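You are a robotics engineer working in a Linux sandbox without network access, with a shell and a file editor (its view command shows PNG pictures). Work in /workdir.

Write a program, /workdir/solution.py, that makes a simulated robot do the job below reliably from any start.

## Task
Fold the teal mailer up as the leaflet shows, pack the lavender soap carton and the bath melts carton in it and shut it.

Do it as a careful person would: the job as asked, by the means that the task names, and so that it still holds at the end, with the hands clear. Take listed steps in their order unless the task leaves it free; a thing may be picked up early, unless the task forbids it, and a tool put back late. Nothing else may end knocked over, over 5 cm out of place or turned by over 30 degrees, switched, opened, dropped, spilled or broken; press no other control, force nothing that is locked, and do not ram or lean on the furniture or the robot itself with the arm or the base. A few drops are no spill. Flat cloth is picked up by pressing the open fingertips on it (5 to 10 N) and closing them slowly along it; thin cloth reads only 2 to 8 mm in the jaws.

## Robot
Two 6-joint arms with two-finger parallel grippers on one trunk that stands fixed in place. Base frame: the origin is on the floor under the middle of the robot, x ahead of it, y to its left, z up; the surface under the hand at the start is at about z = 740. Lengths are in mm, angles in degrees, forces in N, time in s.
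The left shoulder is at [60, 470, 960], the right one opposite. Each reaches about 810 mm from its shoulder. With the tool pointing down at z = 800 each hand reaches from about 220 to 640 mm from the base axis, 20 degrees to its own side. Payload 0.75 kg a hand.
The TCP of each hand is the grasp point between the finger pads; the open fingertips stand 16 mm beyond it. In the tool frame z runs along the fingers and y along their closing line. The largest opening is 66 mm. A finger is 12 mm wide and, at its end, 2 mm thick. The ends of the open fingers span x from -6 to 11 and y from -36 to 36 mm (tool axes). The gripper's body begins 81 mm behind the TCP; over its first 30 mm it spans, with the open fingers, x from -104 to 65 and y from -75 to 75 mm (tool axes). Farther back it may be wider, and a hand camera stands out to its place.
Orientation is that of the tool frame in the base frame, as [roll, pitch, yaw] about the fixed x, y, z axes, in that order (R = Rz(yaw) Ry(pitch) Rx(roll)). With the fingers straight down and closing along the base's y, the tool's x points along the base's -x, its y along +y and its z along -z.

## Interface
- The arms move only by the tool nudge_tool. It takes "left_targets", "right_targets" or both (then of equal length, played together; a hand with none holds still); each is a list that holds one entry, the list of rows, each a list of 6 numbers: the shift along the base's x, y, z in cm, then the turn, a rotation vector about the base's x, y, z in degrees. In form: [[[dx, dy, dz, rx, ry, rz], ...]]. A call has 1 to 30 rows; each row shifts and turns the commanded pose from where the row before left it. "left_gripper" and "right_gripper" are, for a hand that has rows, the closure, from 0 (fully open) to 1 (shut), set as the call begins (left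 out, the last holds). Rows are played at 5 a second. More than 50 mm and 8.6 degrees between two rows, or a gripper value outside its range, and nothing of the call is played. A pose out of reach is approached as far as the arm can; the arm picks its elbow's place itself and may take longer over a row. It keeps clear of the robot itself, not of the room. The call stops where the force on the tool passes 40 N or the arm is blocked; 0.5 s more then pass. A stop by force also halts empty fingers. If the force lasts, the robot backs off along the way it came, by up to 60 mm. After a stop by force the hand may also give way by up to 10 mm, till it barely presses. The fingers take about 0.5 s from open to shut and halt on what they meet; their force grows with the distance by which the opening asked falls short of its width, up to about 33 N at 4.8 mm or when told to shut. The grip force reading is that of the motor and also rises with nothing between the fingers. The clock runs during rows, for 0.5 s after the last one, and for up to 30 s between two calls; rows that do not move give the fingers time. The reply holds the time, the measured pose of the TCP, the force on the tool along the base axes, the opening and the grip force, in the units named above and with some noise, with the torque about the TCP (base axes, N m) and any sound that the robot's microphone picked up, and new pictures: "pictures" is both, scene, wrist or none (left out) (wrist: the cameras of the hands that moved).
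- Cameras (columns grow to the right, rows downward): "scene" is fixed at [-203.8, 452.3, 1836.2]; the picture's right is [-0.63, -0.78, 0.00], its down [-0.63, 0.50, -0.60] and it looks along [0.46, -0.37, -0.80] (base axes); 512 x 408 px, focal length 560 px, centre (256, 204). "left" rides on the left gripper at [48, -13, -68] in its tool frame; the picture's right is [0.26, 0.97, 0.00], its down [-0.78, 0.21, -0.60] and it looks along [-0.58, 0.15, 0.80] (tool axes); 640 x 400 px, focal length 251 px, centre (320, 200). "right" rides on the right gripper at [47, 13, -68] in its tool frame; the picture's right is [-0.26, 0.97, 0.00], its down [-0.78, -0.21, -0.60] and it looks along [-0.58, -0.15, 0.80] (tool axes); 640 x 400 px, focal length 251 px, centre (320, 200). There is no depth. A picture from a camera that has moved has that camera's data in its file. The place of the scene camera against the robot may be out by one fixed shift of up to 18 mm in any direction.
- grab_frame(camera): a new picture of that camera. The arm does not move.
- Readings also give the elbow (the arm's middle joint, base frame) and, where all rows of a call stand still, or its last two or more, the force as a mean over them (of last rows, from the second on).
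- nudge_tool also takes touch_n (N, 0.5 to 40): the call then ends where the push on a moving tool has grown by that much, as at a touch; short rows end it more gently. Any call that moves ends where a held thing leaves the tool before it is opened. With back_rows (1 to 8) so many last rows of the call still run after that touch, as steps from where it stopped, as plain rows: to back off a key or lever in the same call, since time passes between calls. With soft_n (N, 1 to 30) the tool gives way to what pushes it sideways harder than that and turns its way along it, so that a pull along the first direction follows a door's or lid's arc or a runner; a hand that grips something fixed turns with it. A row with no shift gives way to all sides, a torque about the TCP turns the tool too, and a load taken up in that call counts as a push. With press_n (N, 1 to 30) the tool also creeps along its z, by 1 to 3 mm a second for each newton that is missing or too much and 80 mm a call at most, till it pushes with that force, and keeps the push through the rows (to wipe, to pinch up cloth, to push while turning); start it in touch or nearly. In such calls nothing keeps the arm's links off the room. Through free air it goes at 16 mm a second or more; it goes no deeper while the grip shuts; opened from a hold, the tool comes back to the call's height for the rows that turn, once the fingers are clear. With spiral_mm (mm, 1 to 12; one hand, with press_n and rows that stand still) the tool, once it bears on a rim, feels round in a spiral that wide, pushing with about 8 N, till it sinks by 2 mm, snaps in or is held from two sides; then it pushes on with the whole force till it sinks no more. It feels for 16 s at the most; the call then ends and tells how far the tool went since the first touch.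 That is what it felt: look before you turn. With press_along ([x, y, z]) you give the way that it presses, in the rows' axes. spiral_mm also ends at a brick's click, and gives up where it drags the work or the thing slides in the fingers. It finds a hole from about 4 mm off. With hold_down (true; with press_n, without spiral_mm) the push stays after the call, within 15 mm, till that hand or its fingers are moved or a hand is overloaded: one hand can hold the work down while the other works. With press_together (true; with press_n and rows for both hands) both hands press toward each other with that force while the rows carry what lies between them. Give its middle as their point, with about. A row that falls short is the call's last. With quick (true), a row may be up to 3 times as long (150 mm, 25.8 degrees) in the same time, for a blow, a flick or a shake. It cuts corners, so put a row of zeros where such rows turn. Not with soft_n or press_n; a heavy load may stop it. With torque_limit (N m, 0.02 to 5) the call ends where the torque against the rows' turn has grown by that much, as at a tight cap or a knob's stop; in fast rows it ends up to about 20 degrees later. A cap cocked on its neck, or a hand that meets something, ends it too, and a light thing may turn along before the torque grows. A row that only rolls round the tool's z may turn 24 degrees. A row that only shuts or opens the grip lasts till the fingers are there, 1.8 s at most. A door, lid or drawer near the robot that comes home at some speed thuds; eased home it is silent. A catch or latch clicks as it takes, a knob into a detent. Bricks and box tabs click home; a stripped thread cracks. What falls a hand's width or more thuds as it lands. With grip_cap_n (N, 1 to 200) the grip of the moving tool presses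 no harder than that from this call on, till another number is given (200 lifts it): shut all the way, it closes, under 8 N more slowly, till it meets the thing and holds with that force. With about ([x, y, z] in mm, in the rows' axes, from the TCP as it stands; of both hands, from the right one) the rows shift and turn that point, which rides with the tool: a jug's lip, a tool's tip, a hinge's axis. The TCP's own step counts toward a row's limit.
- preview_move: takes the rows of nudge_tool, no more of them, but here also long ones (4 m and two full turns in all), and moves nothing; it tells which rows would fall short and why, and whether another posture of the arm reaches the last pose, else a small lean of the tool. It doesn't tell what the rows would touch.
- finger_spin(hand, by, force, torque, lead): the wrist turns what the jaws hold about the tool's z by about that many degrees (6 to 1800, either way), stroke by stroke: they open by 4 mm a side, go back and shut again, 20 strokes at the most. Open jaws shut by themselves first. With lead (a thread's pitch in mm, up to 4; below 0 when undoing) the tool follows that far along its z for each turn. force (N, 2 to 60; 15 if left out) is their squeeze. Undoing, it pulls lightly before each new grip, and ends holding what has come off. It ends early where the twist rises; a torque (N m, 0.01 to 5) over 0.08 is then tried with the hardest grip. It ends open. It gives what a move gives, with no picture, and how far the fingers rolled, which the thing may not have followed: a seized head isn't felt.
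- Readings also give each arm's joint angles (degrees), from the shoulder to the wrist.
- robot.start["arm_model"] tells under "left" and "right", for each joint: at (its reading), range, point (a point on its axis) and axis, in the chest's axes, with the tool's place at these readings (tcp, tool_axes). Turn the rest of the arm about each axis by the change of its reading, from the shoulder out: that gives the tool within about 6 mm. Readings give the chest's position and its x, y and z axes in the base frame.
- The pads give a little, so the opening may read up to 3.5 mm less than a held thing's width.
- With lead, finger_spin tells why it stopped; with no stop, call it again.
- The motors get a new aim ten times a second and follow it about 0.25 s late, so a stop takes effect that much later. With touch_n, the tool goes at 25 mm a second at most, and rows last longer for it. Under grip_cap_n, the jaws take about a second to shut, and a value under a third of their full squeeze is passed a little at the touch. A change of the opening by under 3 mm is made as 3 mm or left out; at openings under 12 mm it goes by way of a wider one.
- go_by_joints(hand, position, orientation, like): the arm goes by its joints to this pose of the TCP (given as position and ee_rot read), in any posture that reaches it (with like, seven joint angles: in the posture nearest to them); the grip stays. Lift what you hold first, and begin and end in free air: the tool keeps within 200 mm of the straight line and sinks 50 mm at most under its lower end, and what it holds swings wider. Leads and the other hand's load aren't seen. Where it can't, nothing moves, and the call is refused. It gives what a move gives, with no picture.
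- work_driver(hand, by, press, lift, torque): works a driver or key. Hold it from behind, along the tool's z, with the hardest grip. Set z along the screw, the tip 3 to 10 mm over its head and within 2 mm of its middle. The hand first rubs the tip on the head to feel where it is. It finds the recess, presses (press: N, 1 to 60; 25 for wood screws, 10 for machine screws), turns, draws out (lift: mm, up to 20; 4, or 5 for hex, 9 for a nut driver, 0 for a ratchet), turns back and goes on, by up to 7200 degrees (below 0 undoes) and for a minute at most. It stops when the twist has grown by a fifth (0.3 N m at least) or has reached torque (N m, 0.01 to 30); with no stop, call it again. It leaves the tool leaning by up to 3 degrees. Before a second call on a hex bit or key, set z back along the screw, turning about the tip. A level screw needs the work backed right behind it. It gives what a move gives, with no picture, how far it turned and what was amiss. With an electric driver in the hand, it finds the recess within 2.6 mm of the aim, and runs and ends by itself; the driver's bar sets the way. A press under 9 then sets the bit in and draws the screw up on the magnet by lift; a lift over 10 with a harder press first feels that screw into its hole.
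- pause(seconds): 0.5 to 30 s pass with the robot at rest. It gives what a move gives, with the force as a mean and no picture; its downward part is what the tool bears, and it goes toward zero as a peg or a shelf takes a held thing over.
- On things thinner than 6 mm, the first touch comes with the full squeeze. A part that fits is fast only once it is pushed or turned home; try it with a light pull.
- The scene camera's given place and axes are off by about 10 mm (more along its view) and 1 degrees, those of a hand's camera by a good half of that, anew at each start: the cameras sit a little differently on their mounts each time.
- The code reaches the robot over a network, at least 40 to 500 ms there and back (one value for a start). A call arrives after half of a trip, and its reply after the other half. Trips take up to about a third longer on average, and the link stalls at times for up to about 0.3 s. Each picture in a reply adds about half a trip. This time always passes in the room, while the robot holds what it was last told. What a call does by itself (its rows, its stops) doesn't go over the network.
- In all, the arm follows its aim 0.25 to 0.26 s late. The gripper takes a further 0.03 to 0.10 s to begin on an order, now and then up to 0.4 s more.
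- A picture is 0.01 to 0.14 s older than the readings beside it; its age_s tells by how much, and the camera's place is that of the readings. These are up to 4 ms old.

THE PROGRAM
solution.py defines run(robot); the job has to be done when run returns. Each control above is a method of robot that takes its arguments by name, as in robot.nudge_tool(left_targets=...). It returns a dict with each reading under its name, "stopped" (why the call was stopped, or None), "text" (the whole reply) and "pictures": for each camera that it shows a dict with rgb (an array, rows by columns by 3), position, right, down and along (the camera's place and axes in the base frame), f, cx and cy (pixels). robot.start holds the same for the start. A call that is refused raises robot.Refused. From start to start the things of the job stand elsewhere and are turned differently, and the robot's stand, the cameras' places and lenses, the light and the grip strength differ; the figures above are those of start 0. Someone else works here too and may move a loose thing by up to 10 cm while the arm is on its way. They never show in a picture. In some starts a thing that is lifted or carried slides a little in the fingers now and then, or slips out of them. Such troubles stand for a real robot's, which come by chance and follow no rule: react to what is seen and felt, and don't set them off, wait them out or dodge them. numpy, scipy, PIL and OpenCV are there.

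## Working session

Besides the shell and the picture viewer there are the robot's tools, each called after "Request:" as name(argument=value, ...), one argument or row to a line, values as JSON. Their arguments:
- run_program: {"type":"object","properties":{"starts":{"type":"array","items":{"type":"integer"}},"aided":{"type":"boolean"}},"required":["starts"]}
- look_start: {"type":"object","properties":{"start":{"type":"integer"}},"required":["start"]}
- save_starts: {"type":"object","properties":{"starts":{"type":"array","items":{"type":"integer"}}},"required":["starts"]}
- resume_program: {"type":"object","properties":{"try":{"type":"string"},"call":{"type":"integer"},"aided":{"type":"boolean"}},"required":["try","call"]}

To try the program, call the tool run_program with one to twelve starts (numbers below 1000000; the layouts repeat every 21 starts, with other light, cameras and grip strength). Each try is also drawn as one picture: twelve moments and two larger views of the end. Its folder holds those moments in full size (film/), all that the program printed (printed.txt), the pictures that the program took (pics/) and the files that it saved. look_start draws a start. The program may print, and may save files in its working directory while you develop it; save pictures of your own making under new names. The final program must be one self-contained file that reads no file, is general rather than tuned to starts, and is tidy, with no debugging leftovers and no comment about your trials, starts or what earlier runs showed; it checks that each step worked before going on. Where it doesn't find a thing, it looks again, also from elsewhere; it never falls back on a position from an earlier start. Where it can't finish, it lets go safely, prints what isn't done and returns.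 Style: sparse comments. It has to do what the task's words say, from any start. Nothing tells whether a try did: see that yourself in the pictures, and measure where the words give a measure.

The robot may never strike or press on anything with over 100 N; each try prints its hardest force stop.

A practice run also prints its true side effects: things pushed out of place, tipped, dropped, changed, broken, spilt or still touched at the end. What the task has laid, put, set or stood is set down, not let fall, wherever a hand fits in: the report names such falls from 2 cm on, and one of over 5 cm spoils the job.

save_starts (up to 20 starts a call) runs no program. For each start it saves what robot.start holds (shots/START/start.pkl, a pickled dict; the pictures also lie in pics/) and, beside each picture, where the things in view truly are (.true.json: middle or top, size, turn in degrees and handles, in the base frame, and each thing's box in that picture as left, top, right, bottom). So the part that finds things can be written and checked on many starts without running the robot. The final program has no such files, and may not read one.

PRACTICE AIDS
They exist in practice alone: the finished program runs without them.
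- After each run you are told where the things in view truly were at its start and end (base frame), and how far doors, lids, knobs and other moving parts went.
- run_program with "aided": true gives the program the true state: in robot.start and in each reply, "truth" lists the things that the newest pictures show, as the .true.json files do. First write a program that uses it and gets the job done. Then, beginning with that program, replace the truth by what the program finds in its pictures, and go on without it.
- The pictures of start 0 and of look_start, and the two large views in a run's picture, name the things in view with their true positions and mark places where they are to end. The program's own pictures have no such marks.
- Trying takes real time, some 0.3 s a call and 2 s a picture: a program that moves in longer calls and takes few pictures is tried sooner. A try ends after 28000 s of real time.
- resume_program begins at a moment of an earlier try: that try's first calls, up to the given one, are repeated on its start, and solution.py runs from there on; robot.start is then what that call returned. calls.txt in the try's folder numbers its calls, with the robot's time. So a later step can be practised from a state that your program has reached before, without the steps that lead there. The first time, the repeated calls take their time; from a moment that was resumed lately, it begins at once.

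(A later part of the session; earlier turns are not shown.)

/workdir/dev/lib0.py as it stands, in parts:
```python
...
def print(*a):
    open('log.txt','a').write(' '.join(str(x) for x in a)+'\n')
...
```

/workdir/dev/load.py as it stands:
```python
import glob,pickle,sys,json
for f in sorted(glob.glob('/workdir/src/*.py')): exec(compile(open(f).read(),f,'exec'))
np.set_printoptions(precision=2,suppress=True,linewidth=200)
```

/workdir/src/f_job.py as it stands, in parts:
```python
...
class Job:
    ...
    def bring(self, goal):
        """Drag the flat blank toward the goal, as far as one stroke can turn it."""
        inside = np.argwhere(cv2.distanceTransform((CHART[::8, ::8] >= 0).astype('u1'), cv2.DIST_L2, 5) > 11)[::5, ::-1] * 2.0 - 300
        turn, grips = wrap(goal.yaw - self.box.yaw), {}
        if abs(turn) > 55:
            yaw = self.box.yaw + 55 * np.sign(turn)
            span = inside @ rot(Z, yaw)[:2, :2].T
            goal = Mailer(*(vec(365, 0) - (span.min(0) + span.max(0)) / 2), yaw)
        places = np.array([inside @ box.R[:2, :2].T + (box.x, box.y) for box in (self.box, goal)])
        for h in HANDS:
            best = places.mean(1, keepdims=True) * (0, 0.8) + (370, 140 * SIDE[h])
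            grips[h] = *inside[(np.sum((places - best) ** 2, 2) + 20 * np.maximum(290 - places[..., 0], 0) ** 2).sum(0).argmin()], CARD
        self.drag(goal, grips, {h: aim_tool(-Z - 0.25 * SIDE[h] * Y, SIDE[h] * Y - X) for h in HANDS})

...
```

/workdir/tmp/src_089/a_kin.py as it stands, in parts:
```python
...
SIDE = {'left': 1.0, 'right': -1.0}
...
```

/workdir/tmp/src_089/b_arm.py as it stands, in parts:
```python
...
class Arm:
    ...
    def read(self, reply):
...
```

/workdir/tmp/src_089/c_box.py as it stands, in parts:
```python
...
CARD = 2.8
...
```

```bash
cd /workdir && cat src/a_kin.py src/b_arm.py
```

```text
import re

import cv2
import numpy as np
from scipy.ndimage import map_coordinates
from scipy.optimize import least_squares
from scipy.spatial.transform import Rotation

HANDS = ('left', 'right')
SIDE = {'left': 1.0, 'right': -1.0}
X, Y, Z = np.eye(3)
TABLE = 740.0


class Failed(Exception):
    """A step cannot be done."""


def vec(*a):
    return np.array(a, float)


def unit(v):
    return np.asarray(v, float) / np.linalg.norm(v)


def sin(degrees):
    return np.sin(np.radians(degrees))


def cos(degrees):
    return np.cos(np.radians(degrees))


def exp_rot(w):
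    a = np.sqrt(w[0] ** 2 + w[1] ** 2 + w[2] ** 2)
    if a < 1e-12:
        return np.eye(3)
    k = np.array([[0, -w[2], w[1]], [w[2], 0, -w[0]], [-w[1], w[0], 0]]) / a
    return np.eye(3) + np.sin(a) * k + (1 - np.cos(a)) * k @ k


def log_rot(R):
    w = vec(R[2, 1] - R[1, 2], R[0, 2] - R[2, 0], R[1, 0] - R[0, 1]) / 2
    s, c = np.sqrt(w @ w), (np.trace(R) - 1) / 2
    if c < -0.9:
        return Rotation.from_matrix(R).as_rotvec()
    return w * np.arctan2(s, c) / s if s > 1e-12 else w


def rot(axis, degrees):
    return exp_rot(unit(axis) * np.radians(degrees))


def cross(a, b):
    return a[..., [1, 2, 0]] * b[..., [2, 0, 1]] - a[..., [2, 0, 1]] * b[..., [1, 2, 0]]


def wrap(degrees):
    return (degrees + 180) % 360 - 180


# ---------------------------------------------------------------- arm model

Q_LOW = vec(-175, -104, 2, -175, -105, -175)
Q_HIGH = vec(175, 70, 178, 175, 126, 175)
LINKS = np.array([[0, 0, 48.05], [59.55, 0, 300], [200, 0, 0], [100, 0, 0], [104.74, 0, 0], [95, 0, 0]])
FLANGE = np.array([[0, 0, 1], [0, 1, 0], [-1, 0, 0.0]])
MASSES = ((1, 0.8, (20, 0, 220)), (2, 0.79, (105, 0, 0)), (3, 0.32, (51, 0, 0)),
          (4, 0.41, (47, 0, 10)), (5, 0.75, (15, 0, 10)))
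TIP = vec(4, 0, 16)


def chain(hand, q):
    """TCP, tool axes, and each joint's point, axis and link frame."""
    s = SIDE[hand]
    p, R = vec(60, 470 * s, 911.95), np.eye(3)
    points, axes, frames = [], [], []
    for k, sign, a, link in zip((2, 1, 1, 0, 1, 0), (-s, 1, 1, -s, 1, -s), np.radians(q - vec(0, 0, 90, 0, 0, 0)), LINKS):
        points.append(p)
        axes.append(R[:, k] * sign)
        i, j, M = (k + 1) % 3, (k + 2) % 3, np.eye(3)
        M[i, i] = M[j, j] = np.cos(a)
        M[j, i] = np.sin(sign * a)
        M[i, j] = -M[j, i]
        R = R @ M
        p = p + R @ link
        frames.append(R)
    return p, R @ FLANGE, np.array(points), np.array(axes), frames


def forward(hand, q):
    return chain(hand, q)[:2]


def jacobian(hand, q, point=(0, 0, 0)):
    p, R, points, axes, _ = chain(hand, q)
    return p, R, np.vstack([cross(axes, p + R @ point - points).T, axes.T])


def inverse(hand, p, R, q, margin=0.0, steps=40):
    """Joint angles nearest to q that give the pose, and the error left (mm)."""
    weight = vec(1, 1, 1, 150, 150, 150)
    for _ in range(steps):
        p0, R0, J = jacobian(hand, q)
        e = np.r_[p - p0, log_rot(R @ R0.T)] * weight
        if np.abs(e).max() < 0.02:
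            break
        J = J * weight[:, None]
        d = np.degrees(np.linalg.solve(J.T @ J + 20 * np.eye(6), J.T @ e))
        q = np.clip(q + d * min(1, 20 / np.abs(d).max()), Q_LOW + margin, Q_HIGH - margin)
    return q, np.abs(e).max()


def weight_torque(hand, q):
    _, _, points, axes, frames = chain(hand, q)
    torque = np.zeros(6)
    for j, mass, centre in MASSES:
        lever = points[j] + frames[j] @ centre - points[:j + 1]
        torque[:j + 1] += np.sum(axes[:j + 1] * cross(lever, -9.81e-3 * mass * Z), 1)
    return torque


# ---------------------------------------------------------------- motion

STIFFNESS = vec(1.38, 4.4, 5.1, 0.85, 1.3, 0.4)
SAG = vec(0, 0.11, 0.12, 0, 0.1, 0)
PLAY = vec(0.26, 0.15, 0.36, 0.11, 0.11, 0.28)
PLAY_LOADED = vec(0, 0.05, 0.03, 0, 0, 0)


class Arm:
    """One arm: its calibration, the pose that it is meant to have and the pose that it was told."""

    def __init__(self, hand):
        self.hand, self.side = hand, SIDE[hand]
        self.offset, self.shift, self.mount = np.zeros(6), np.zeros(3), np.zeros(6)
        self.bias, self.slack, self.push = np.zeros(6), np.zeros(6), np.zeros(3)
        self.q = self.aim = self.told = self.camera = None
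        self.point, self.adrift = TIP, True

    def read(self, reply):
        h = self.hand
        q = np.delete(np.array(reply[h + '_joint angles'], float), 2)
        p, R = np.array(reply[h + '_position']), Rotation.from_euler('xyz', reply[h + '_ee_rot'], degrees=True).as_matrix()
        self.q = q + np.clip(inverse(h, p, R, q, steps=2)[0] - q, -0.07, 0.07)
        self.read_pose = p, R
        self.force = np.array(reply.get(h + '_mean force', reply[h + '_force']))
        self.width = reply[h + '_gripper_width']

    def pose(self, q=None, point=TIP):
        """True place of a point of the tool, and the tool's true axes."""
        p, R = forward(self.hand, (self.q if q is None else q) + self.offset)
        return p + self.shift + R @ point, R

    def miss(self):
        return np.linalg.norm(self.pose()[0] - self.pose(self.aim)[0])

    def solve(self, p, R, q, point=TIP, margin=2.0):
        q, error = inverse(self.hand, p - self.shift - R @ point, R, q + self.offset, margin)
        return q - self.offset, error

    def posture(self, way):
        """Joint angles for a waypoint, with the wrist bent down."""
        if way.q is not None:
            return way.q
        for twist, roll in ((0, 0), (0, 110), (0, -110), (100, 60), (100, -60)):
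            q, error = self.solve(way.p, way.R, vec(35, 20, 100, twist, 60, roll), way.point)
            if q[4] < 0:
                q, error = self.solve(way.p, way.R, np.r_[q[:3], wrap(q[3] + 180), -q[4], wrap(q[5] + 180)], way.point)
            if error < 1 and q[4] > 8:
                return q
        raise Failed(f'the {self.hand} arm cannot reach {way.p.round()}')

    def balls(self, q):
        """Centres and radii of balls that cover the hand and the forearm."""
        p, R, joints, _, _ = chain(self.hand, q + self.offset)
        w = self.width / 2
        hand = np.array([(4, s * y, z, r) for s in (-1, 1) for y, z, r in (
            (w, 8, 8), (w + 6, -15, 16), (w + 12, -45, 26), (25, -93, 34), (55, -93, 30))]
            + [(44, -13 * self.side, -93, 28), (-50, 0, -110, 32), (-80, 0, -110, 32), (0, 0, -140, 40)])
        forearm = [joints[5], joints[4], joints[3], (joints[2] + joints[3]) / 2]
        return np.vstack([p + hand[:, :3] @ R.T, forearm]) + self.shift, np.r_[hand[:, 3], [42] * 4]

    def torque(self, q, push):
        return jacobian(self.hand, q, self.point)[2][:3].T @ push / 1000

    def command(self, q, push):
        """The pose to ask for so that the joints come to q, pushing with that force."""
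        load, torque = weight_torque(self.hand, q), self.torque(q, push)
        q = q + self.bias - SAG * load + self.slack * (PLAY + PLAY_LOADED * np.abs(load - torque)) + torque / STIFFNESS
        return forward(self.hand, np.clip(q, Q_LOW + 0.5, Q_HIGH - 0.5))


class Way:
    """A waypoint: where a point of the tool goes, the tool's axes, and the force it pushes with."""

    def __init__(self, p=None, R=None, push=(0, 0, 0), point=TIP, q=None):
        self.p, self.R, self.push, self.point, self.q = p, R, np.array(push, float), np.array(point, float), q


class Body:
    def __init__(self, robot):
        self.robot = robot
        self.arms = {h: Arm(h) for h in HANDS}
        self.clicks = 0
        self.take(robot.start)
        for hand, arm in self.arms.items():
            (p, R), (eye, axes) = arm.read_pose, camera_pose(robot.start['pictures'][hand])
            arm.aim, arm.told, arm.camera = arm.q, arm.read_pose, (R.T @ (eye - p), R.T @ axes)

    def take(self, reply):
        self.reply = reply
        self.clicks += sum(line.count('click') for line in reply['text'].split('\n') if line.startswith('heard'))
        for arm in self.arms.values():
            arm.read(reply)
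        return reply

    def sync(self, hand, q):
        """Where there is room, go to these joint angles by an absolute order, so that the commanded pose is known."""
        arm = self.arms[hand]
        arm.slack = np.sign(q - arm.q)
        p, R = arm.command(q, np.zeros(3))
        try:
            self.take(self.robot.go_by_joints(hand=hand, position=p.tolist(), like=np.insert(q, 2, 0).tolist(),
                                              orientation=Rotation.from_matrix(R).as_euler('xyz', degrees=True).tolist()))
        except self.robot.Refused:
            return
        arm.aim, arm.told, arm.push, arm.adrift = q, (p, R), np.zeros(3), False

    def plan(self, paths, step, turn):
        """Joint angles and pushes, row by row, along each hand's waypoints."""
        rows = {h: [(self.arms[h].aim, self.arms[h].push)] for h in paths}
        for i in range(max(map(len, paths.values()))):
            legs, n = {}, 1
            for h, path in paths.items():
                q0, push0 = rows[h][-1]
                way = path[i] if i < len(path) else Way(push=push0)
                p0, R0 = self.arms[h].pose(q0, way.point)
                p1, R1 = self.arms[h].pose(way.q, way.point) if way.q is not None else (way.p, way.R)
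                d = np.zeros(3) if p1 is None else p1 - p0
                w = np.zeros(3) if R1 is None else log_rot(R1 @ R0.T)
                legs[h] = way, q0, push0, p0, R0, d, w
                n = max(n, np.linalg.norm(d) / step, np.degrees(np.linalg.norm(w)) / turn, np.linalg.norm(way.push - push0) / 3)
                if way.q is not None:
                    n = max(n, np.abs(way.q - q0).max() / turn, np.abs(way.q - q0)[:3].sum() * 9 / step)
            n = int(np.ceil(n - 1e-6))
            for h, (way, q0, push0, p0, R0, d, w) in legs.items():
                for t in np.arange(1, n + 1) / n:
                    last = rows[h][-1][0]
                    if way.q is not None:
                        q = q0 + (way.q - q0) * t
                    else:
                        q, error = self.arms[h].solve(p0 + d * t, exp_rot(w * t) @ R0, last, way.point)
                        if error > 3 or q[4] < 6 or np.abs(q - last).max() > 25:
                            raise Failed(f'the {h} arm cannot reach {np.round(p0 + d * t)} ({error:.0f}, {q.round()})')
                    rows[h].append((q, push0 + (way.push - push0) * t))
        return rows

    def move(self, step=12, turn=5, grip=None, squeeze=200, **paths):
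        """Play the waypoints of one hand or both together."""
        paths = {h: p if isinstance(p, list) else [p] for h, p in paths.items()}
        plan, poses = self.plan(paths, step, turn), []
        for rows in zip(*(zip(plan[h], plan[h][1:]) for h in paths)):
            poses.append({h: arm.told for h, arm in self.arms.items()})
            for h, ((q0, push0), (q, push)) in zip(paths, rows):
                arm = self.arms[h]
                arm.point = paths[h][-1].point
                arm.slack = np.clip(arm.slack + (q - q0 + 0.3 * arm.torque(q, push - push0) / STIFFNESS) / 0.12, -1, 1)
                poses[-1][h] = arm.command(q, push)
        self.play(poses, list(paths), {'grip_cap_n': squeeze, **{h + '_gripper': 1 - w / 66 for h, w in grip.items()}} if grip else {})
        for h in paths:
            self.arms[h].aim, self.arms[h].push = plan[h][-1]

    def play(self, poses, hands, order):
        """Send the poses as rows. Any stop sets both hands' commands back to where the hands are."""
        while poses:
            rows, done, told = [], [], {h: self.arms[h].told for h in hands}
            for k, pose in enumerate(poses):
                legs = np.array([np.r_[(pose[h][0] - told[h][0]) / 10, np.degrees(log_rot(pose[h][1] @ told[h][1].T))] for h in hands])
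                n = int(max(np.linalg.norm(legs[:, :3], axis=1).max() / 4.8, np.linalg.norm(legs[:, 3:], axis=1).max() / 8.4)) + 1
                if len(rows) + n > 30:
                    break
                rows, done, told = rows + [legs / n] * n, done + [k] * n, pose
            targets = {h + '_targets': [np.array(rows)[:, i].tolist()] for i, h in enumerate(hands)}
            stopped = self.take(self.robot.nudge_tool(**targets, **order))['stopped']
            for h, arm in self.arms.items():
                arm.told = told.get(h, arm.told)
                arm.adrift |= bool(stopped) or f'{h} hand out of reach' in self.reply['text']
                if stopped:
                    arm.slack = np.zeros(6)
                    arm.told = arm.command(arm.q, np.zeros(3))
            if not stopped:
                poses = poses[done[-1] + 1:]
            elif 'left the tool' in stopped:
                poses, hands = poses[done[int(re.search(r'row (\d+)', stopped)[1]) - 1]:], HANDS
            else:
                for arm in self.arms.values():
                    arm.aim, arm.push = arm.q, np.zeros(3)
                raise Failed(stopped)

    def settle(self, *hands, within=1.0, tries=3):
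        """In free air: take out what the soft joints leave between aim and place."""
        for _ in range(tries):
            off = [h for h in hands if self.arms[h].miss() > within]
            if not off:
                return
            for h in off:
                arm = self.arms[h]
                error = arm.aim - arm.q
                turned = (error * arm.slack < 0) & (np.abs(error) > 0.08)
                arm.slack = np.where(turned, np.sign(error), arm.slack)
                arm.bias = np.clip(arm.bias + 0.8 * error, -2, 2)
            self.move(**{h: Way() for h in off})
```

```bash
cd /workdir && cat src/c_box.py src/d_see.py
```

```text
# ---------------------------------------------------------------- the mailer
# Box frame: u to the right, v toward the lid, w up from the table. Outlines are those of the flat blank.

CARD = 2.8


def both(half):
    return half + [(-u, v) for u, v in half[::-1] if u]


def blank():
    """Each panel's parent, a point and the axis of its crease, and its outline."""
    panels = {
        'base': (None, (0, 0), X, both([(93.2, -56.3), (93.2, 56.3)])),
        'front': ('base', (0, -56.3), -X, both([(0, -109), (7.5, -112), (11, -119), (91, -119), (91, -56.3)])),
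        'back': ('base', (0, 56.3), X, both([(91, 56.3), (91, 119.5)])),
        'lid': ('back', (0, 119.5), X, both([(82.2, 119.5), (82.2, 229.3)])),
        'tuck': ('lid', (0, 229.3), X, both([(77, 229.3), (76.5, 265), (75, 273), (71, 279), (65, 283.3), (57, 285)]))}
    ear = [(90, 59.5), (139, 59.5), (142, 62.5), (142, 101.8), (118, 115.2), (90, 117.5)]
    wing = [(82.2, 122.5), (91, 124.2), (100, 128), (108, 133.5), (116, 141), (128, 156), (136, 170), (136, 203), (82.2, 223)]
    for hand in HANDS:
        s = -SIDE[hand]
        for name, parent, crease, outline in (
                ('outer', 'base', 93.2, [(93.2, -57.3), (156.3, -57.3), (156.3, 57.3), (93.2, 57.3)]),
                ('top', hand + ' outer', 156.3, [(156.3, -53.2), (163.2, -53.2), (163.2, 53.2), (156.3, 53.2)]),
                ('inner', hand + ' top', 163.2, [(163.2, -53), (225, -50), (225, 50), (163.2, 53)]),
                ('front ear', 'front', 90, [(u, -v) for u, v in ear[::-1]]),
                ('back ear', 'back', 90, ear),
                ('wing', 'lid', 82.2, wing)):
            panels[f'{hand} {name}'] = parent, (s * crease, 0), -s * Y, [(s * u, v) for u, v in outline[::int(s)]]
    return {n: (parent, vec(*at, CARD / 2), axis, np.array(outline, float)) for n, (parent, at, axis, outline) in panels.items()}


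PANELS = blank()
NAMES = list(PANELS)
CREASES = NAMES[1:]
CORNERS = np.vstack([outline for *_, outline in PANELS.values()])
CORNER_PANEL = np.repeat(np.arange(len(NAMES)), [len(outline) for *_, outline in PANELS.values()])


class Mailer:
    """Where the mailer lies and how far each crease is folded."""

    def __init__(self, x, y, yaw, folds=()):
        self.x, self.y, self.yaw = x, y, yaw
        self.folds = {**dict.fromkeys(CREASES, 0.0), **dict(folds)}
        self.R = rot(Z, yaw)
        self.U, self.V = self.R[:, 0], self.R[:, 1]
        self.frames = {'base': (vec(x, y, TABLE), self.R)}

    def folded(self, folds):
        return Mailer(self.x, self.y, self.yaw, {**self.folds, **folds})

    def state(self):
        return vec(self.x, self.y, self.yaw, *(self.folds[n] for n in CREASES))

    @staticmethod
    def of(state):
        return Mailer(*state[:3], zip(CREASES, state[3:]))

    def frame(self, panel):
        if panel not in self.frames:
            parent, at, axis, _ = PANELS[panel]
            p, R = self.frame(parent)
            turned = R @ exp_rot(axis * np.radians(self.folds[panel]))
            self.frames[panel] = p + (R - turned) @ at, turned
        return self.frames[panel]

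    def all_frames(self):
        return map(np.array, zip(*map(self.frame, NAMES)))

    def corners(self):
        p, R = (a[CORNER_PANEL] for a in self.all_frames())
        return p + np.einsum('nij,nj->ni', R[:, :, :2], CORNERS) + R[:, :, 2] * CARD / 2

    def at(self, u, v, w=0.0, panel='base'):
        p, R = self.frame(panel)
        return p + R @ vec(u, v, w)

    def distance(self, points):
        """How far each point is from the nearest panel."""
        nearest = np.full(len(points), np.inf)
        for name, (_, _, _, outline) in PANELS.items():
            p, R = self.frame(name)
            local = (points - p) @ R
            beside = np.maximum(np.maximum(outline.min(0) - local[:, :2], local[:, :2] - outline.max(0)), 0)
            nearest = np.minimum(nearest, np.sqrt((beside ** 2).sum(1) + local[:, 2] ** 2))
        return nearest


def aim_tool(along, camera):
    """Tool axes with the fingers along that way and the camera's side as near as can be to the other."""
    z = unit(along)
    x = unit(camera - z * (z @ camera))
    return np.column_stack([x, cross(z, x), z])


def finger(R, toward, width):
    """Tip of the finger that stands on that side of the tool."""
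    return TIP + Y * np.sign(R[:, 1] @ toward) * width / 2


# ---------------------------------------------------------------- seeing

def outline_samples(step=5.0):
    """Points along every panel's outline: panel number, place and outward normal."""
    rows = []
    for k, (_, _, _, outline) in enumerate(PANELS.values()):
        sense = np.sign(cv2.contourArea(outline.astype('f4'), True))
        for a, b in zip(outline, np.roll(outline, -1, 0)):
            n = int(np.linalg.norm(b - a) / step)
            rows += [(k, *(a + (b - a) * (i + 0.5) / n), *(sense * unit(b - a)[::-1] * (1, -1))) for i in range(n)]
    rows = np.array(rows)
    return rows[:, 0].astype(int), rows[:, 1:3], rows[:, 3:]


def panel_chart():
    """Picture of the flat blank, four pixels to the mm, that holds each panel's number."""
    chart = np.full((2401, 2401), -1, np.int32)
    for k, (_, _, _, outline) in enumerate(PANELS.values()):
        cv2.fillPoly(chart, [np.round(outline * 4 + 1200).astype(np.int32)], k)
    return chart.astype(np.int8)


def carried(crease, panel):
    return panel is not None and (panel == crease or carried(crease, PANELS[panel][0]))


EDGE_PANEL, EDGE_POINT, EDGE_NORMAL = outline_samples()
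CHART = panel_chart()
CARRIED = np.array([[carried(c, n) for c in CREASES] for n in NAMES])
ARM_DOUBT = np.r_[[2.0] * 6, [3.0] * 3, [5.0] * 3, [0.6] * 3]
SCENE_DOUBT = vec(12, 12, 12, 1, 1, 1)


def camera_pose(picture):
    axes = np.column_stack([picture[k] for k in ('right', 'down', 'along')])
    return np.array(picture['position'], float), Rotation.from_matrix(axes).as_matrix()


class View:
    """One picture, sorted into teal, plainly not teal, and too dark to tell."""

    def __init__(self, picture, arm, scene):
        self.arm, self.scene, self.given = arm, scene, camera_pose(picture)
        self.f, self.centre = picture['f'], vec(picture['cx'] - 0.5, picture['cy'] - 0.5)
        self.rgb = cv2.GaussianBlur(picture['rgb'].astype('f4'), (0, 0), 0.7)
        r, g, b = np.moveaxis(self.rgb, 2, 0)
        self.chroma = (g + b) / 2 - r
        ratio = (np.minimum(g, b + 8) - r) / (g + 12)
        light, warmth = r / np.percentile(r, 97), (r + g - 2 * b) / (r + g + 10)
        table = (light > 0.38) & (warmth > np.percentile(warmth[light > 0.6], 70) - 0.1)
        self.kind = (ratio > 0.3).astype('f4') - ((ratio < 0.12) & (table | (light > 0.75)))
        self.coarse = self.kind[::2, ::2].copy()
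        self.pressed, self.doubt = False, vec(0.1, 0.1, 0.1, 0.01, 0.01, 0.01)
        if arm:
            self.q, self.pressed = arm.q, arm.push.any()
            self.doubt = vec(0.5, 0.5, 0.5, 0.12, 0.12, 0.12) * (1 + np.linalg.norm(arm.push) / 5)
        self.steady()

    def steady(self):
        self.wobble = np.zeros(6)
        self.place()

    def place(self):
        """Work out the camera's true pose, and how it moves with each figure of the calibration."""
        if self.arm:
            arm = self.arm
            p, R, points, axes, _ = chain(arm.hand, self.q + arm.offset)
            eye = p + R @ (arm.camera[0] + arm.mount[:3])
            self.rates = np.zeros((6, 15))
            self.rates[:, :6] = np.vstack([np.radians(cross(axes, eye - points).T), axes.T])
            self.rates[:3, 6:9], self.rates[:3, 9:12], self.rates[3:, 12:] = np.eye(3), R, R
            eye, axes = eye + arm.shift, R @ exp_rot(np.radians(arm.mount[3:])) @ arm.camera[1]
        else:
            eye, axes = self.given[0] + self.scene[:3], exp_rot(np.radians(self.scene[3:])) @ self.given[1]
            self.rates = np.eye(6)
        self.eye, self.axes = eye + self.wobble[:3], exp_rot(np.radians(self.wobble[3:])) @ axes

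    def project(self, points):
        d = (points - self.eye) @ self.axes
        return d[..., :2] / np.maximum(d[..., 2:], 1) * self.f + self.centre, d[..., 2]

    def rays(self, pixels):
        return np.c_[(pixels - self.centre) / self.f, np.ones(len(pixels))] @ self.axes.T

    def sample(self, image, pixels):
        return map_coordinates(image, [pixels[..., 1], pixels[..., 0]], order=1)

    def faces(self, box):
        """Origin and axes of each panel's face toward the camera."""
        p, R = box.all_frames()
        return p + R[:, :, 2] * CARD * (np.sum((self.eye - p) * R[:, :, 2], 1, keepdims=True) > CARD / 2), R

    def covered(self, box, rays):
        """Which rays meet which panel."""
        p, R = self.faces(box)
        eye, d = np.einsum('kji,kj->ki', R, self.eye - p)[:, :, None], R.transpose(0, 2, 1) @ rays.T
        depth = -eye[:, 2] / (d[:, 2] + 1e-12)
        u, v = (np.clip((eye[:, i] + depth * d[:, i]) * 4 + 1200.5, 0, 2400).astype(int) for i in (0, 1))
        return (CHART[v, u] == np.arange(len(p))[:, None]) & (depth > 0)

    def overlap(self, corners):
        """Pixels of teal within the mailer's picture, less those that are plainly not teal."""
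        mask = np.zeros(self.coarse.shape, 'u1')
        pixels = np.clip(self.project(corners)[0] * 4, -3e4, 3e4).astype('i4')
        for outline in np.split(pixels, np.flatnonzero(np.diff(CORNER_PANEL)) + 1):
            cv2.fillPoly(mask, [outline], 1, shift=3)
        return 4 * self.coarse[mask > 0].sum()

    def misfit(self, box, cartons=()):
        """The share of the mailer's picture, less these cartons, that is plainly not teal."""
        kind = self.kind.copy()
        for carton in cartons:
            outline = carton.outline(self, (carton.x, carton.y, box.yaw), 1.5)
            cv2.fillConvexPoly(kind, cv2.convexHull(np.clip(outline, -3e4, 3e4).astype('i4')), 0)
        kind = kind[4::8, 4::8]
        v, u = np.nonzero(kind)
        kind = kind[v, u][self.covered(box, self.rays(np.c_[u, v] * 8 + 4)).any(0)]
        return np.sum(kind < 0) / (len(kind) + 20)

    def edges(self, box, reach):
        """Match the mailer's silhouette with steps from teal to table, at most reach mm away.

        Gives each matched point's panel, place, gap in pixels, search range, and pixels per mm of its shift."""
        p, R = (a[EDGE_PANEL] for a in self.faces(box))
        P, N = p + np.einsum('nij,nj->ni', R[:, :, :2], EDGE_POINT), np.einsum('nij,nj->ni', R[:, :, :2], EDGE_NORMAL)
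        x, depth = self.project(P)
        n = (self.project(P + cross(R[:, :, 2], N))[0] - x)[:, ::-1] * (1, -1)
        n *= (np.sign(np.sum(n * (self.project(P + N)[0] - x), 1)) / (np.linalg.norm(n, axis=1) + 1e-9))[:, None]
        i = np.flatnonzero((depth > 25) & np.all((x > 2) & (x < np.array(self.kind.shape[::-1]) - 3), 1))
        i = i[~np.any([self.covered(box, self.rays(x[i] + d * n[i])).any(0) for d in (0.7, 2, 4)], 0)]
        limit = np.clip(reach * self.f / depth[i], 1.5, 50)
        s = np.arange(-np.ceil(limit.max(initial=2)) - 4, np.ceil(limit.max(initial=2)) + 4.1, 0.5)
        line = x[i, None] + n[i, None] * s[:, None]
        chroma, kind, k = self.sample(self.chroma, line), self.sample(self.kind, line), np.arange(8, len(s) - 8)
        fall = chroma[:, k - 1] - chroma[:, k + 1]
        outside = np.minimum(kind[:, k + 5], kind[:, k + 8])
        peak = (fall >= chroma[:, k - 2] - chroma[:, k]) & (fall >= chroma[:, k] - chroma[:, k + 2])
        fit = peak * (kind[:, k - 5] > 0.5) * (outside < -0.5) * (np.abs(s[k]) <= limit[:, None]) * fall / (1 + 4 * (s[k] / limit[:, None]) ** 2)
        found = np.flatnonzero(fit.max(1, initial=0) > 1)
        i, j = i[found], k[fit[found].argmax(1)]
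        a, b, c = (chroma[found, j + d - 1] - chroma[found, j + d + 1] for d in (-1, 0, 1))
        gap = s[j] + 0.25 * (c - a) / (2 * b - a - c + 1e-6)
        rate = np.c_[n[i] * self.f, -np.sum(n[i] * (x[i] - self.centre), 1)] @ self.axes.T / depth[i, None]
        return EDGE_PANEL[i], P[i], gap, limit[found], rate


def box_rates(box, panels, points, rate):
    """How these points' pictures move with the mailer's place and each of its creases."""
    columns = [rate[:, 0], rate[:, 1], np.radians(cross(points - box.at(0, 0), rate)[:, 2])]
    for k, crease in enumerate(CREASES):
        (p, R), (_, at, axis, _) = box.frame(crease), PANELS[crease]
        columns.append(np.radians(cross(points - p - R @ at, rate) @ (R @ axis)) * CARRIED[panels, k])
    return np.column_stack(columns)


class Sight:
    """Fits the mailer, and while it lies flat also the arms' and cameras' errors, to pictures."""

    def __init__(self, arms):
        self.errors = np.zeros(36)
        self.forget()
        self.slots = {'left': np.arange(15), 'right': np.arange(15, 30), None: np.arange(30, 36)}
        for hand, start in zip(HANDS, (0, 15)):
            arms[hand].offset, arms[hand].shift, arms[hand].mount = np.split(self.errors[start:start + 15], (6, 9))

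    def forget(self, views=()):
        self.errors[:] = 0
        for view in views:
            view.steady()
        self.certainty = np.diag(np.r_[ARM_DOUBT, ARM_DOUBT, SCENE_DOUBT] ** -2)

    def view(self, picture, arm=None):
        return View(picture, arm, self.errors[30:])

    def fit(self, expected, doubt, views, reaches, learn=False):
        """The mailer whose edges fit the pictures best."""
        box, known, size = expected, self.errors.copy(), 55 + 6 * len(views)
        prior = np.diag(np.concatenate([doubt, np.ones(36)] + [view.doubt for view in views]) ** -2)
        prior[19:55, 19:55] = self.certainty
        for reach in reaches:
            H = prior.copy()
            g = prior @ np.concatenate([expected.state() - box.state(), known - self.errors] + [-view.wobble for view in views])
            for k, view in enumerate(views):
                panels, points, gap, limit, rate = view.edges(box, reach)
                J = np.zeros((len(gap), size))
                J[:, :19] = box_rates(box, panels, points, rate)
                J[:, 55 + 6 * k:61 + 6 * k] = moved = -np.c_[rate, np.radians(cross(points - view.eye, rate))]
                J[:, 19 + self.slots[view.arm and view.arm.hand]] = moved @ view.rates
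                scale = np.maximum(limit / 3, 0.8)
                weight = 0.3 / (scale ** 2 + gap ** 2)
                H += J.T @ (J * weight[:, None])
                g += J.T @ (weight * gap)
                view.gap = gap  # dev
            spread = np.linalg.inv(H)
            step = spread @ g
            box = Mailer.of(box.state() + step[:19])
            self.errors += step[19:55]
            for view, change in zip(views, step[55:].reshape(-1, 6)):
                view.wobble += change
                view.place()
        if learn:
            self.certainty = np.linalg.inv(spread[19:55, 19:55])
        else:
            self.errors[:] = known
        return box

    def guesses(self, start, moved, views):
        """Fits that begin at this mailer and at the best place around it, each with its score and its surprise."""
        free, around = [view for view in views if not view.pressed], np.arange(-120, 121, 10)

        def doubt(box):
            return np.r_[15, 15, 5, [0.3 if 'top' in n or (n.endswith(('outer', 'inner')) and not box.folds[n]) else
                                     10 if n in moved or n == 'back' else 2.5 for n in CREASES]]
        jumped = search(free, start, start.x + around, start.y + around, start.yaw + around[::2] / 3)[0]
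        for box in (start, jumped)[:1 + (np.abs(jumped.state() - start.state()).max() > 10)]:
            for view in views:
                view.steady()
            placed = self.fit(box, doubt(box), free, reaches=(20, 12, 8, 5))
            meant, surprise = scan(free, Mailer(placed.x, placed.y, placed.yaw, start.folds), moved)
            fitted = self.fit(meant, doubt(meant), views, reaches=(8, 5, 3, 2, 2))
            yield overlap(free, fitted) - surprise - 300 * (box is jumped), surprise, fitted

    def track(self, last, folds, views):
        """The mailer after a step that should have given these folds; it may have failed, or moved the mailer."""
        hoped = last.folded(folds)
        found = list(self.guesses(hoped, folds, views))
        if folds:
            found += [(score - 150, surprise, box) for score, surprise, box in self.guesses(last, folds, views)]
        _, surprise, box = max(found, key=lambda f: f[0])
        if surprise > 400:
            for back in (box.folds['back'], box.folds['back'] - 8):
                found += self.guesses(Mailer(box.x, box.y, box.yaw, {**hoped.folds, 'back': back}), folds, views)
        return max(found, key=lambda f: f[0])[2]


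def overlap(views, box):
    corners = box.corners()
    return sum(view.overlap(corners) for view in views) - 200 * max(TABLE - 2 - corners[:, 2].min(), 0)


def scan(views, box, moved):
    """Try each crease through its range, and keep another angle where the pictures clearly ask for it."""
    surprise = 0
    for crease in [n for n in CREASES if n in moved] + CREASES:
        angles = box.folds[crease] + np.arange(-140, 141, 5)
        angles = angles[(angles > (-50 if 'ear' in crease or 'wing' in crease else -8)) & (angles < 140) | (angles == box.folds[crease])]
        off = np.abs(angles - box.folds[crease])
        costs = np.minimum(10 * off, 100 if crease in moved else 250) + off * (1 + 9 * ('top' in crease))
        best = np.argmax([overlap(views, box.folded({crease: a})) for a in angles] - costs)
        box, surprise = box.folded({crease: angles[best]}), surprise + costs[best]
    return box, surprise


def search(views, box, xs, ys, yaws):
    """The places, of all those given, where the most of a mailer folded like this one falls on teal; the best first."""
    p, R = (a[EDGE_PANEL[::5]] for a in Mailer(0, 0, 0, box.folds).all_frames())
    points = p + np.einsum('nij,nj->ni', R[:, :, :2], (EDGE_POINT - 12 * EDGE_NORMAL)[::5])
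    places, scores = np.array([(x, y, 0) for x in xs for y in ys]), []
    kinds = [np.pad(view.kind, 1) for view in views]
    for yaw in yaws:
        votes = []
        for view, kind in zip(views, kinds):
            x = view.project(places[:, None] + points @ rot(Z, yaw).T)[0] + 1.5
            x = np.clip(x, 0, np.array(kind.shape[::-1]) - 1).astype(int)
            votes.append(kind[x[..., 1], x[..., 0]])
        scores.append(np.mean(np.sum(votes, 0) / (np.abs(votes).sum(0) + 0.1), 1))
    best = np.max(scores, 1)
    peaks = np.flatnonzero((best >= np.roll(best, 1)) & (best >= np.roll(best, -1)))
    return [Mailer(*places[scores[k].argmax(), :2], yaws[k], box.folds) for k in peaks[np.argsort(-best[peaks])]]


class Carton:
    """A carton, told by its colour: size across, along and up, and its place once it has been seen."""

    def __init__(self, name, size, tint):
        self.name, self.size, self.tint = name, vec(*size), tint
        self.x = self.y = self.yaw = None
        self.inside = False

    def outline(self, view, pose, scale=1.0):
        corners = np.array([(x, y, z) for x in (-0.5, 0.5) for y in (-0.5, 0.5) for z in (0, 1)]) * self.size * scale
        return view.project(corners @ rot(Z, pose[2]).T + (pose[0], pose[1], TABLE))[0]

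    def blobs(self, view):
        """Pixels of each patch of this colour, the largest first."""
        tint = self.tint(*np.moveaxis(view.rgb, 2, 0))
        sure = cv2.morphologyEx((tint > 0.65).astype('u1'), cv2.MORPH_OPEN, np.ones((3, 3)))
        labels = cv2.connectedComponents(cv2.dilate(sure, np.ones((5, 5))) | (tint > 0.38))[1]
        patches = [np.argwhere((labels == k) & (tint > 0.38))[:, ::-1] for k in np.unique(labels[sure > 0])]
        return sorted((p for p in patches if len(p) > 60), key=len, reverse=True)

    def sightings(self, view):
        """Poses on the table whose outline fits a patch, each with its misfit in mm."""
        ways = np.array([(cos(a), sin(a)) for a in range(0, 360, 10)])
        for pixels in self.blobs(view)[:3]:
            ray = view.rays(pixels.mean(0, keepdims=True))[0]
            depth = (TABLE + self.size[2] - view.eye[2]) / ray[2]
            x, y, _ = view.eye + depth * ray
            if depth < 0 or not (150 < x < 700 and abs(y) < 600):
                continue
            seen = (pixels @ ways.T).max(0) + 0.5

            def gaps(pose):
                return ((self.outline(view, pose) @ ways.T).max(0) - seen) * depth / view.f
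            best = min((least_squares(gaps, (x, y, yaw), loss='soft_l1') for yaw in (0, 45, 90, 135)), key=lambda f: f.cost)
            yield np.abs(best.fun).mean(), best.x

    def find(self, views, within):
        found = sorted((s for view in views for s in self.sightings(view) if s[0] < within), key=lambda s: s[0])
        if found:
            self.x, self.y, self.yaw = found[0][1]
        return bool(found)

    def stays(self, view):
        return any(misfit < 6 and np.hypot(x - self.x, y - self.y) < 7 for misfit, (x, y, _) in self.sightings(view))

    def lies_in(self, box, views):
        """Is its colour seen low inside the box? If so, that is its place."""
        points = []
        for view in views:
            for rays in map(view.rays, self.blobs(view)):
                points += list(view.eye + rays * (TABLE + CARD + self.size[2] - view.eye[2]) / rays[:, 2:])
        points = np.array([p for p in points if np.all(np.abs((p - box.at(0, 0)) @ box.R) < (88, 60, 99))])
        if len(points) > 250:
            self.x, self.y, _ = points.mean(0)
        return len(points) > 250


def lavender(r, g, b):
    return (np.minimum(r + b, 2 * r + 0.3 * g) / 2 - g) / (g + 12) * (b > 0.9 * g) * 2.9 + 0.1


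def yellow(r, g, b):
    return ((g - b) / (g + 6) - 0.14) * (g > 0.66 * r) * (r > g) * 2.4
```

```bash
cd /workdir && cat dev/dry.py | head -70; ls shots | head -30; python3 - <<'E'
import json,glob
for s in range(21):
    fs=glob.glob(f'/workdir/shots/{s}/**/*scene*.true.json',recursive=True)
    if not fs: continue
    d=json.load(open(fs[0]))
    if s==0: print(json.dumps(d)[:1500])
E
```

```text
# kinematic dry run of each manoeuvre over scattered poses: python3 dev/dry.py N [regex]
exec(open('/workdir/dev/load.py').read())
import traceback,collections
for a in sys.argv[3:]: exec(a)
rng=np.random.default_rng(1); NOTES=[]
def log(*a):
    if 'tight' in a[0]: NOTES.append(f'tight {a[1]} {a[2]}/{a[3]}')
def show(*a,**k): pass
snap=checkpoint=show
QS=[]
_plan=Body.plan
def plan(self,paths,step,turn):
    r=_plan(self,paths,step,turn)
    for h in r: QS.extend(q for q,_ in r[h])
    return r
Body.plan=plan
def play(self,poses,hands,order):
    for h in hands:
        if h+'_gripper' in order: self.arms[h].width=66*(1-order[h+'_gripper'])
Body.play=play
_move=Body.move
def move(self,*a,**k):
    _move(self,*a,**k)
    for x in self.arms.values(): x.q=x.aim
Body.move=move
def sync(self,h,q): a=self.arms[h]; a.q=a.aim=q; a.adrift=False; a.push=np.zeros(3)
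Body.sync=sync
def locate(self,folds={}):
    if any('ear' in n for n in folds): self.look(BACKWARD)
    self.look(LOOKS[0]); self.box=self.box.folded(folds)
Job.locate=locate; Job.view=Job.confirm=Job.wait=lambda *a:None; Job.holds=lambda *a:True; Carton.find=Carton.stays=lambda *a:True
def make(goal,folds,dp,dy):
    j=Job.__new__(Job); b=j.body=Body.__new__(Body); j.arms=b.arms={h:Arm(h) for h in HANDS}; b.clicks=0; j.floor=np.zeros(3); j.folds=dict.fromkeys(CREASES,0.); j.grasps={}
    for h,a in j.arms.items():
        a.offset=rng.normal(size=6)*(0.7,0.4,0.4,1.8,1.5,1.8); a.shift=rng.normal(size=3)*2; a.width=66; a.force=vec(0,0,9); a.told=None; b.sync(h,LOOKS[0])
    r=rng.uniform(-1,1,3); F={}
    for n,v in folds.items():
        v=v[0]+(v[1]-v[0])*np.clip(rng.uniform(-.6,1.4),0,1) if isinstance(v,tuple) else v
        for m in CREASES:
            if m==n or m.endswith(' '+n): F[m]=v
    j.box=Mailer(goal.x+dp*r[0],goal.y+dp*r[1],goal.yaw+dy*r[2],F)
    j.goods=Carton('l',(52,76,19),None),Carton('b',(46,70,18),None); j.cartons=dict(zip(HANDS,j.goods))
    for h,c in j.cartons.items(): c.x,c.y,c.yaw=350+rng.normal()*5,SIDE[h]*rng.choice([410,410,430,470]),90+40*SIDE[h]+rng.normal()*3
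    return j
W={'front':(75,92),'back':(65,88)}; E={**W,'front ear':82,'back ear':82}
R={**E,'front':90,'back':89,'right outer':90,'right top':88,'right inner':92}; B={**R,'outer':90,'top':88,'inner':92}
CASES=[('raise_back','right',NEAR,{},12,6),('start_front','right',Mailer(375,-25,-116),{'back':(35,44)},14,7),('crease_back','right',Mailer(370,-20,-118),{'back':(35,44),'front':20},16,7),
 ('shift',FAR,Mailer(368,-15,-119),{'back':(66,88),'front':20},16,7),('raise_front','right',FAR,{'back':(66,85),'front':20},14,7),('crease_front','right',FAR,{'back':(66,85),'front':(45,55)},14,7),
 ('shift',WORK,FAR,{'back':(66,85),'front':90},14,7),('fold_ears','left',WORK,{**W,'front ear':(-33,0),'back ear':(-15,0)},10,5),('fold_ears','right',WORK,{**W,'front ear':(-33,0),'back ear':(-15,0)},10,5),
 ('fold_side','right',WORK,E,12,6),('fold_side','left',WORK,R,14,7),('fold_side','right',WORK,{**E,'right outer':(40,55),'right top':40,'right inner':75},12,6),('fold_side','left',WORK,{**R,'left outer':(40,55),'left top':40,'left inner':75},14,7),
 ('shift',WORK,WORK,R,45,15),('shift',WORK,WORK,B,45,15),('shift',WORK,WORK,{**B,'tuck':72,'wing':97},45,15),('shift',MIDDLE,MIDDLE,{'back':40},35,12),
 ('pack','left',WORK,B,15,7),('pack','right',WORK,B,15,7),('fold_flaps','right',WORK,B,15,7),('fold_flaps','left',WORK,{**B,'tuck':72,'right wing':97},15,7),('shut','left',WORK,{**B,'tuck':72,'wing':97},15,7)]
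for k,(name,arg,goal,folds,dp,dy) in enumerate(CASES):
    if len(sys.argv)>2 and not re.search(sys.argv[2],name): continue
    bad=collections.Counter(); QS.clear(); ex={}
    for i in range(int(sys.argv[1])):
        j=make(goal,folds,dp,dy); NOTES.clear(); st=j.box.state()[:3].round()
        try: getattr(j,name)(arg); j.locate({'left front ear':82} if 'ears' in name else {})
        except Failed as e:
            key=' '.join(f'{f.name}:{f.lineno}' for f in traceback.extract_tb(e.__traceback__) if 'f_job' in f.filename and f.name not in('go',)); bad[key]+=1; ex[key]=f'{st} {str(e)[-62:]}'
        for n in set(NOTES): bad[n.split('/')[0][:11]]+=1; ex[n.split('/')[0][:11]]=n
    Q=np.array(QS+[LOOKS[0]]); print(k,name,arg if isinstance(arg,str) else '','j6',round(np.abs(Q[:,5]).max()),'j5',round(Q[:,4].min()),'j2',round(Q[:,1].max()))
    for key,n in bad.items(): print('     ',n,key,ex[key])
0
1
10
11
12
13
14
15
16
17
18
19
2
20
3
4
5
6
7
8
9
{"time_s": 0.0, "things": [{"name": "teal mailer", "centre": [256.0, 21.0, 741.0], "size": [186.0, 113.0, 3.0], "yaw": -76.0, "tilt": 0, "foot_top_z": [740.0, 743.0], "box": [235, 223, 326, 298]}, {"name": "lavender soap carton", "centre": [407.0, 252.0, 749.0], "size": [52.0, 76.0, 19.0], "yaw": 133.0, "tilt": 0, "foot_top_z": [740.0, 759.0], "box": [147, 260, 176, 287]}, {"name": "teal mailer inside", "top": [260.0, 22.0, 743.0], "size": [142.0, 86.0], "yaw": -76.0}, {"name": "bath melts carton", "centre": [447.0, -205.0, 749.0], "size": [46.0, 70.0, 18.0], "yaw": -151.0, "tilt": 0, "foot_top_z": [740.0, 758.0], "box": [287, 148, 314, 177]}, {"name": "teal mailer left lid wing", "centre": [399.0, 166.0, 741.0], "handles": [[405.0, 191.0, 741.0]], "moves": "turns", "axis": [0.97, 0.25, 0.0], "pivot": [403.0, 143.0, 741.0], "now":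 0.0, "shut_open": [90.0, 0.0], "box": [172, 238, 215, 267]}, {"name": "teal mailer left back ear", "centre": [311.0, 154.0, 741.0], "handles": [[303.0, 171.0, 741.0]], "moves": "turns", "axis": [0.97, 0.25, 0.0], "pivot": [320.0, 130.0, 741.0], "now": 0.0, "shut_open": [90.0, 0.0], "box": [204, 264, 234, 294]}, {"name": "teal mailer lid", "centre": [425.0, 64.0, 741.0], "moves": "turns", "axis": [0.25, -0.97, 0.0], "pivot": [371.0, 50.0, 741.0], "now": -0.0, "shut_open": [90.0, 0.0], "box": [179, 191, 260, 261]}, {"name": "teal mailer left wall top", "centre": [216.0, 176.0, 741.0], "moves": "turns", "axis": [0.97, 0.25, 0.0], "pivot": [217.0, 172.0
```

```bash
cd /workdir && python3 - <<'E'
import json,glob
for s in range(21):
    fs=glob.glob(f'/workdir/shots/{s}/**/*scene*.true.json',recursive=True)
    d=json.load(open(fs[0]))
    print(s,[(t['name'][:6],t['centre'][:2],t['yaw']) for t in d['things'] if 'size' in t and 'centre' in t])
E
```

```text
0 [('teal m', [256.0, 21.0], -76.0), ('lavend', [407.0, 252.0], 133.0), ('bath m', [447.0, -205.0], -151.0)]
1 [('teal m', [375.0, 124.0], -87.0), ('lavend', [542.0, 460.0], 20.0), ('bath m', [445.0, -170.0], 129.0)]
2 [('teal m', [350.0, -44.0], 26.0), ('lavend', [589.0, 337.0], -71.0), ('bath m', [415.0, -281.0], 41.0)]
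3 [('teal m', [303.0, 68.0], -90.0), ('lavend', [456.0, 439.0], -54.0), ('bath m', [558.0, -111.0], 90.0)]
4 [('teal m', [394.0, -86.0], 53.0), ('lavend', [581.0, 403.0], -7.0), ('bath m', [595.0, -174.0], -72.0)]
5 [('teal m', [316.0, -83.0], -93.0), ('lavend', [471.0, 272.0], 158.0), ('bath m', [479.0, -293.0], 49.0)]
6 [('teal m', [316.0, -99.0], -124.0), ('lavend', [464.0, 170.0], -92.0), ('bath m', [432.0, -434.0], -76.0)]
7 [('teal m', [300.0, -89.0], -62.0), ('lavend', [533.0, 170.0], 22.0), ('bath m', [594.0, -296.0], -92.0)]
8 [('teal m', [299.0, -43.0], -65.0), ('lavend', [574.0, 165.0], 53.0), ('bath m', [514.0, -342.0], -55.0)]
9 [('teal m', [296.0, 6.0], -123.0), ('lavend', [341.0, 318.0], 131.0), ('bath m', [338.0, -290.0], -126.0)]
10 [('teal m', [305.0, 35.0], -127.0), ('lavend', [542.0, 227.0], 121.0), ('bath m', [310.0, -218.0], -154.0)]
11 [('teal m', [346.0, -169.0], -109.0), ('lavend', [397.0, 188.0], -5.0), ('bath m', [397.0, -433.0], 5.0)]
12 [('teal m', [328.0, -29.0], -66.0), ('lavend', [345.0, 297.0], -80.0), ('bath m', [418.0, -393.0], 52.0)]
13 [('teal m', [323.0, 162.0], -89.0), ('lavend', [576.0, 294.0], 135.0), ('bath m', [495.0, -261.0], 167.0)]
14 [('teal m', [308.0, -130.0], -101.0), ('lavend', [420.0, 263.0], 120.0), ('bath m', [417.0, -412.0], 115.0)]
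15 [('teal m', [348.0, 19.0], -96.0), ('lavend', [535.0, 204.0], 55.0), ('bath m', [442.0, -269.0], -25.0)]
16 [('teal m', [327.0, 35.0], -122.0), ('lavend', [380.0, 497.0], -108.0), ('bath m', [393.0, -262.0], 37.0)]
17 [('teal m', [308.0, -80.0], -70.0), ('lavend', [481.0, 200.0], -11.0), ('bath m', [383.0, -400.0], 9.0)]
18 [('teal m', [372.0, -116.0], -57.0), ('lavend', [537.0, 125.0], -45.0), ('bath m', [422.0, -406.0], -148.0)]
19 [('teal m', [295.0, -127.0], -102.0), ('lavend', [327.0, 265.0], 107.0), ('bath m', [518.0, -425.0], 53.0)]
20 [('teal m', [296.0, -79.0], -69.0), ('lavend', [514.0, 170.0], 142.0), ('bath m', [507.0, -313.0], 57.0)]
```

```bash
cd /workdir && python3 - <<'E'
p='src/f_job.py'; s=open(p).read()
old="""            grips[h] = *inside[(np.sum((places - best) ** 2, 2) + 20 * np.maximum(290 - places[..., 0], 0) ** 2).sum(0).argmin()], CARD
"""
new="""            strain = np.maximum(290 - places[..., 0], 0) + np.maximum(np.linalg.norm(places - (60, 470 * SIDE[h]), axis=2) - 575, 0)
            grips[h] = *inside[(np.sum((places - best) ** 2, 2) + 20 * strain ** 2).sum(0).argmin()], CARD
"""
assert old in s; open(p,'w').write(s.replace(old,new))
E
time python3 dev/dry2.py bring 150
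```

```text
[360. 170. -54.] move_to:778 bring:250 drag:219 plant:184 ch [425.  49. 752.] (3, [52. 68. 33.  9. 69.  3.])
[370. 180.  -0.] move_to:778 bring:250 drag:217 travel:150 h [392.  84. 763.] (53, [57. 68. 21. 10. 76. 14.])
bring 2 of 150
real	0m9.758s
user	0m9.861s
sys	0m0.080s
```

```bash
cd /workdir && time python3 dev/dry2.py pack 150
```

```text
('left', array([255., 416.,  79.])) pack:756 pick:679 . 755.] (0, [  17.    4.  161.  -14.    4. -160.])
('left', array([315., 326.,  64.])) pack:756 pick:667 travel:139 the left arm cannot reach [299. 334. 825.]
('left', array([351., 436.,  82.])) pack:756 pick:667 travel:139 the left arm cannot reach [334. 438. 825.]
('right', array([ 344., -437.,  -80.])) pack:756 pick:667 travel:139 the right arm cannot reach [ 326. -440.  825.]
('right', array([ 260., -369.,  118.])) pack:756 pick:667 travel:139 the right arm cannot reach [ 244. -377.  825.]
('left', array([310., 397.,  73.])) pack:756 pick:667 travel:139 the left arm cannot reach [293. 402. 825.]
('right', array([ 249., -445.,  -73.])) pack:756 pick:679  -446.  755.] (0, [  4.   3. 163.  23.   6. 145.])
('right', array([ 401., -413.,   96.])) pack:756 pick:667 travel:139 the right arm cannot reach [ 384. -415.  825.]
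('right', array([ 266., -472., -106.])) pack:756 pick:679   746.] (0, [   5.    6.  161.  -39.    4. -120.])
pack 9 of 150
real	0m10.699s
user	0m10.844s
sys	0m0.040s
```

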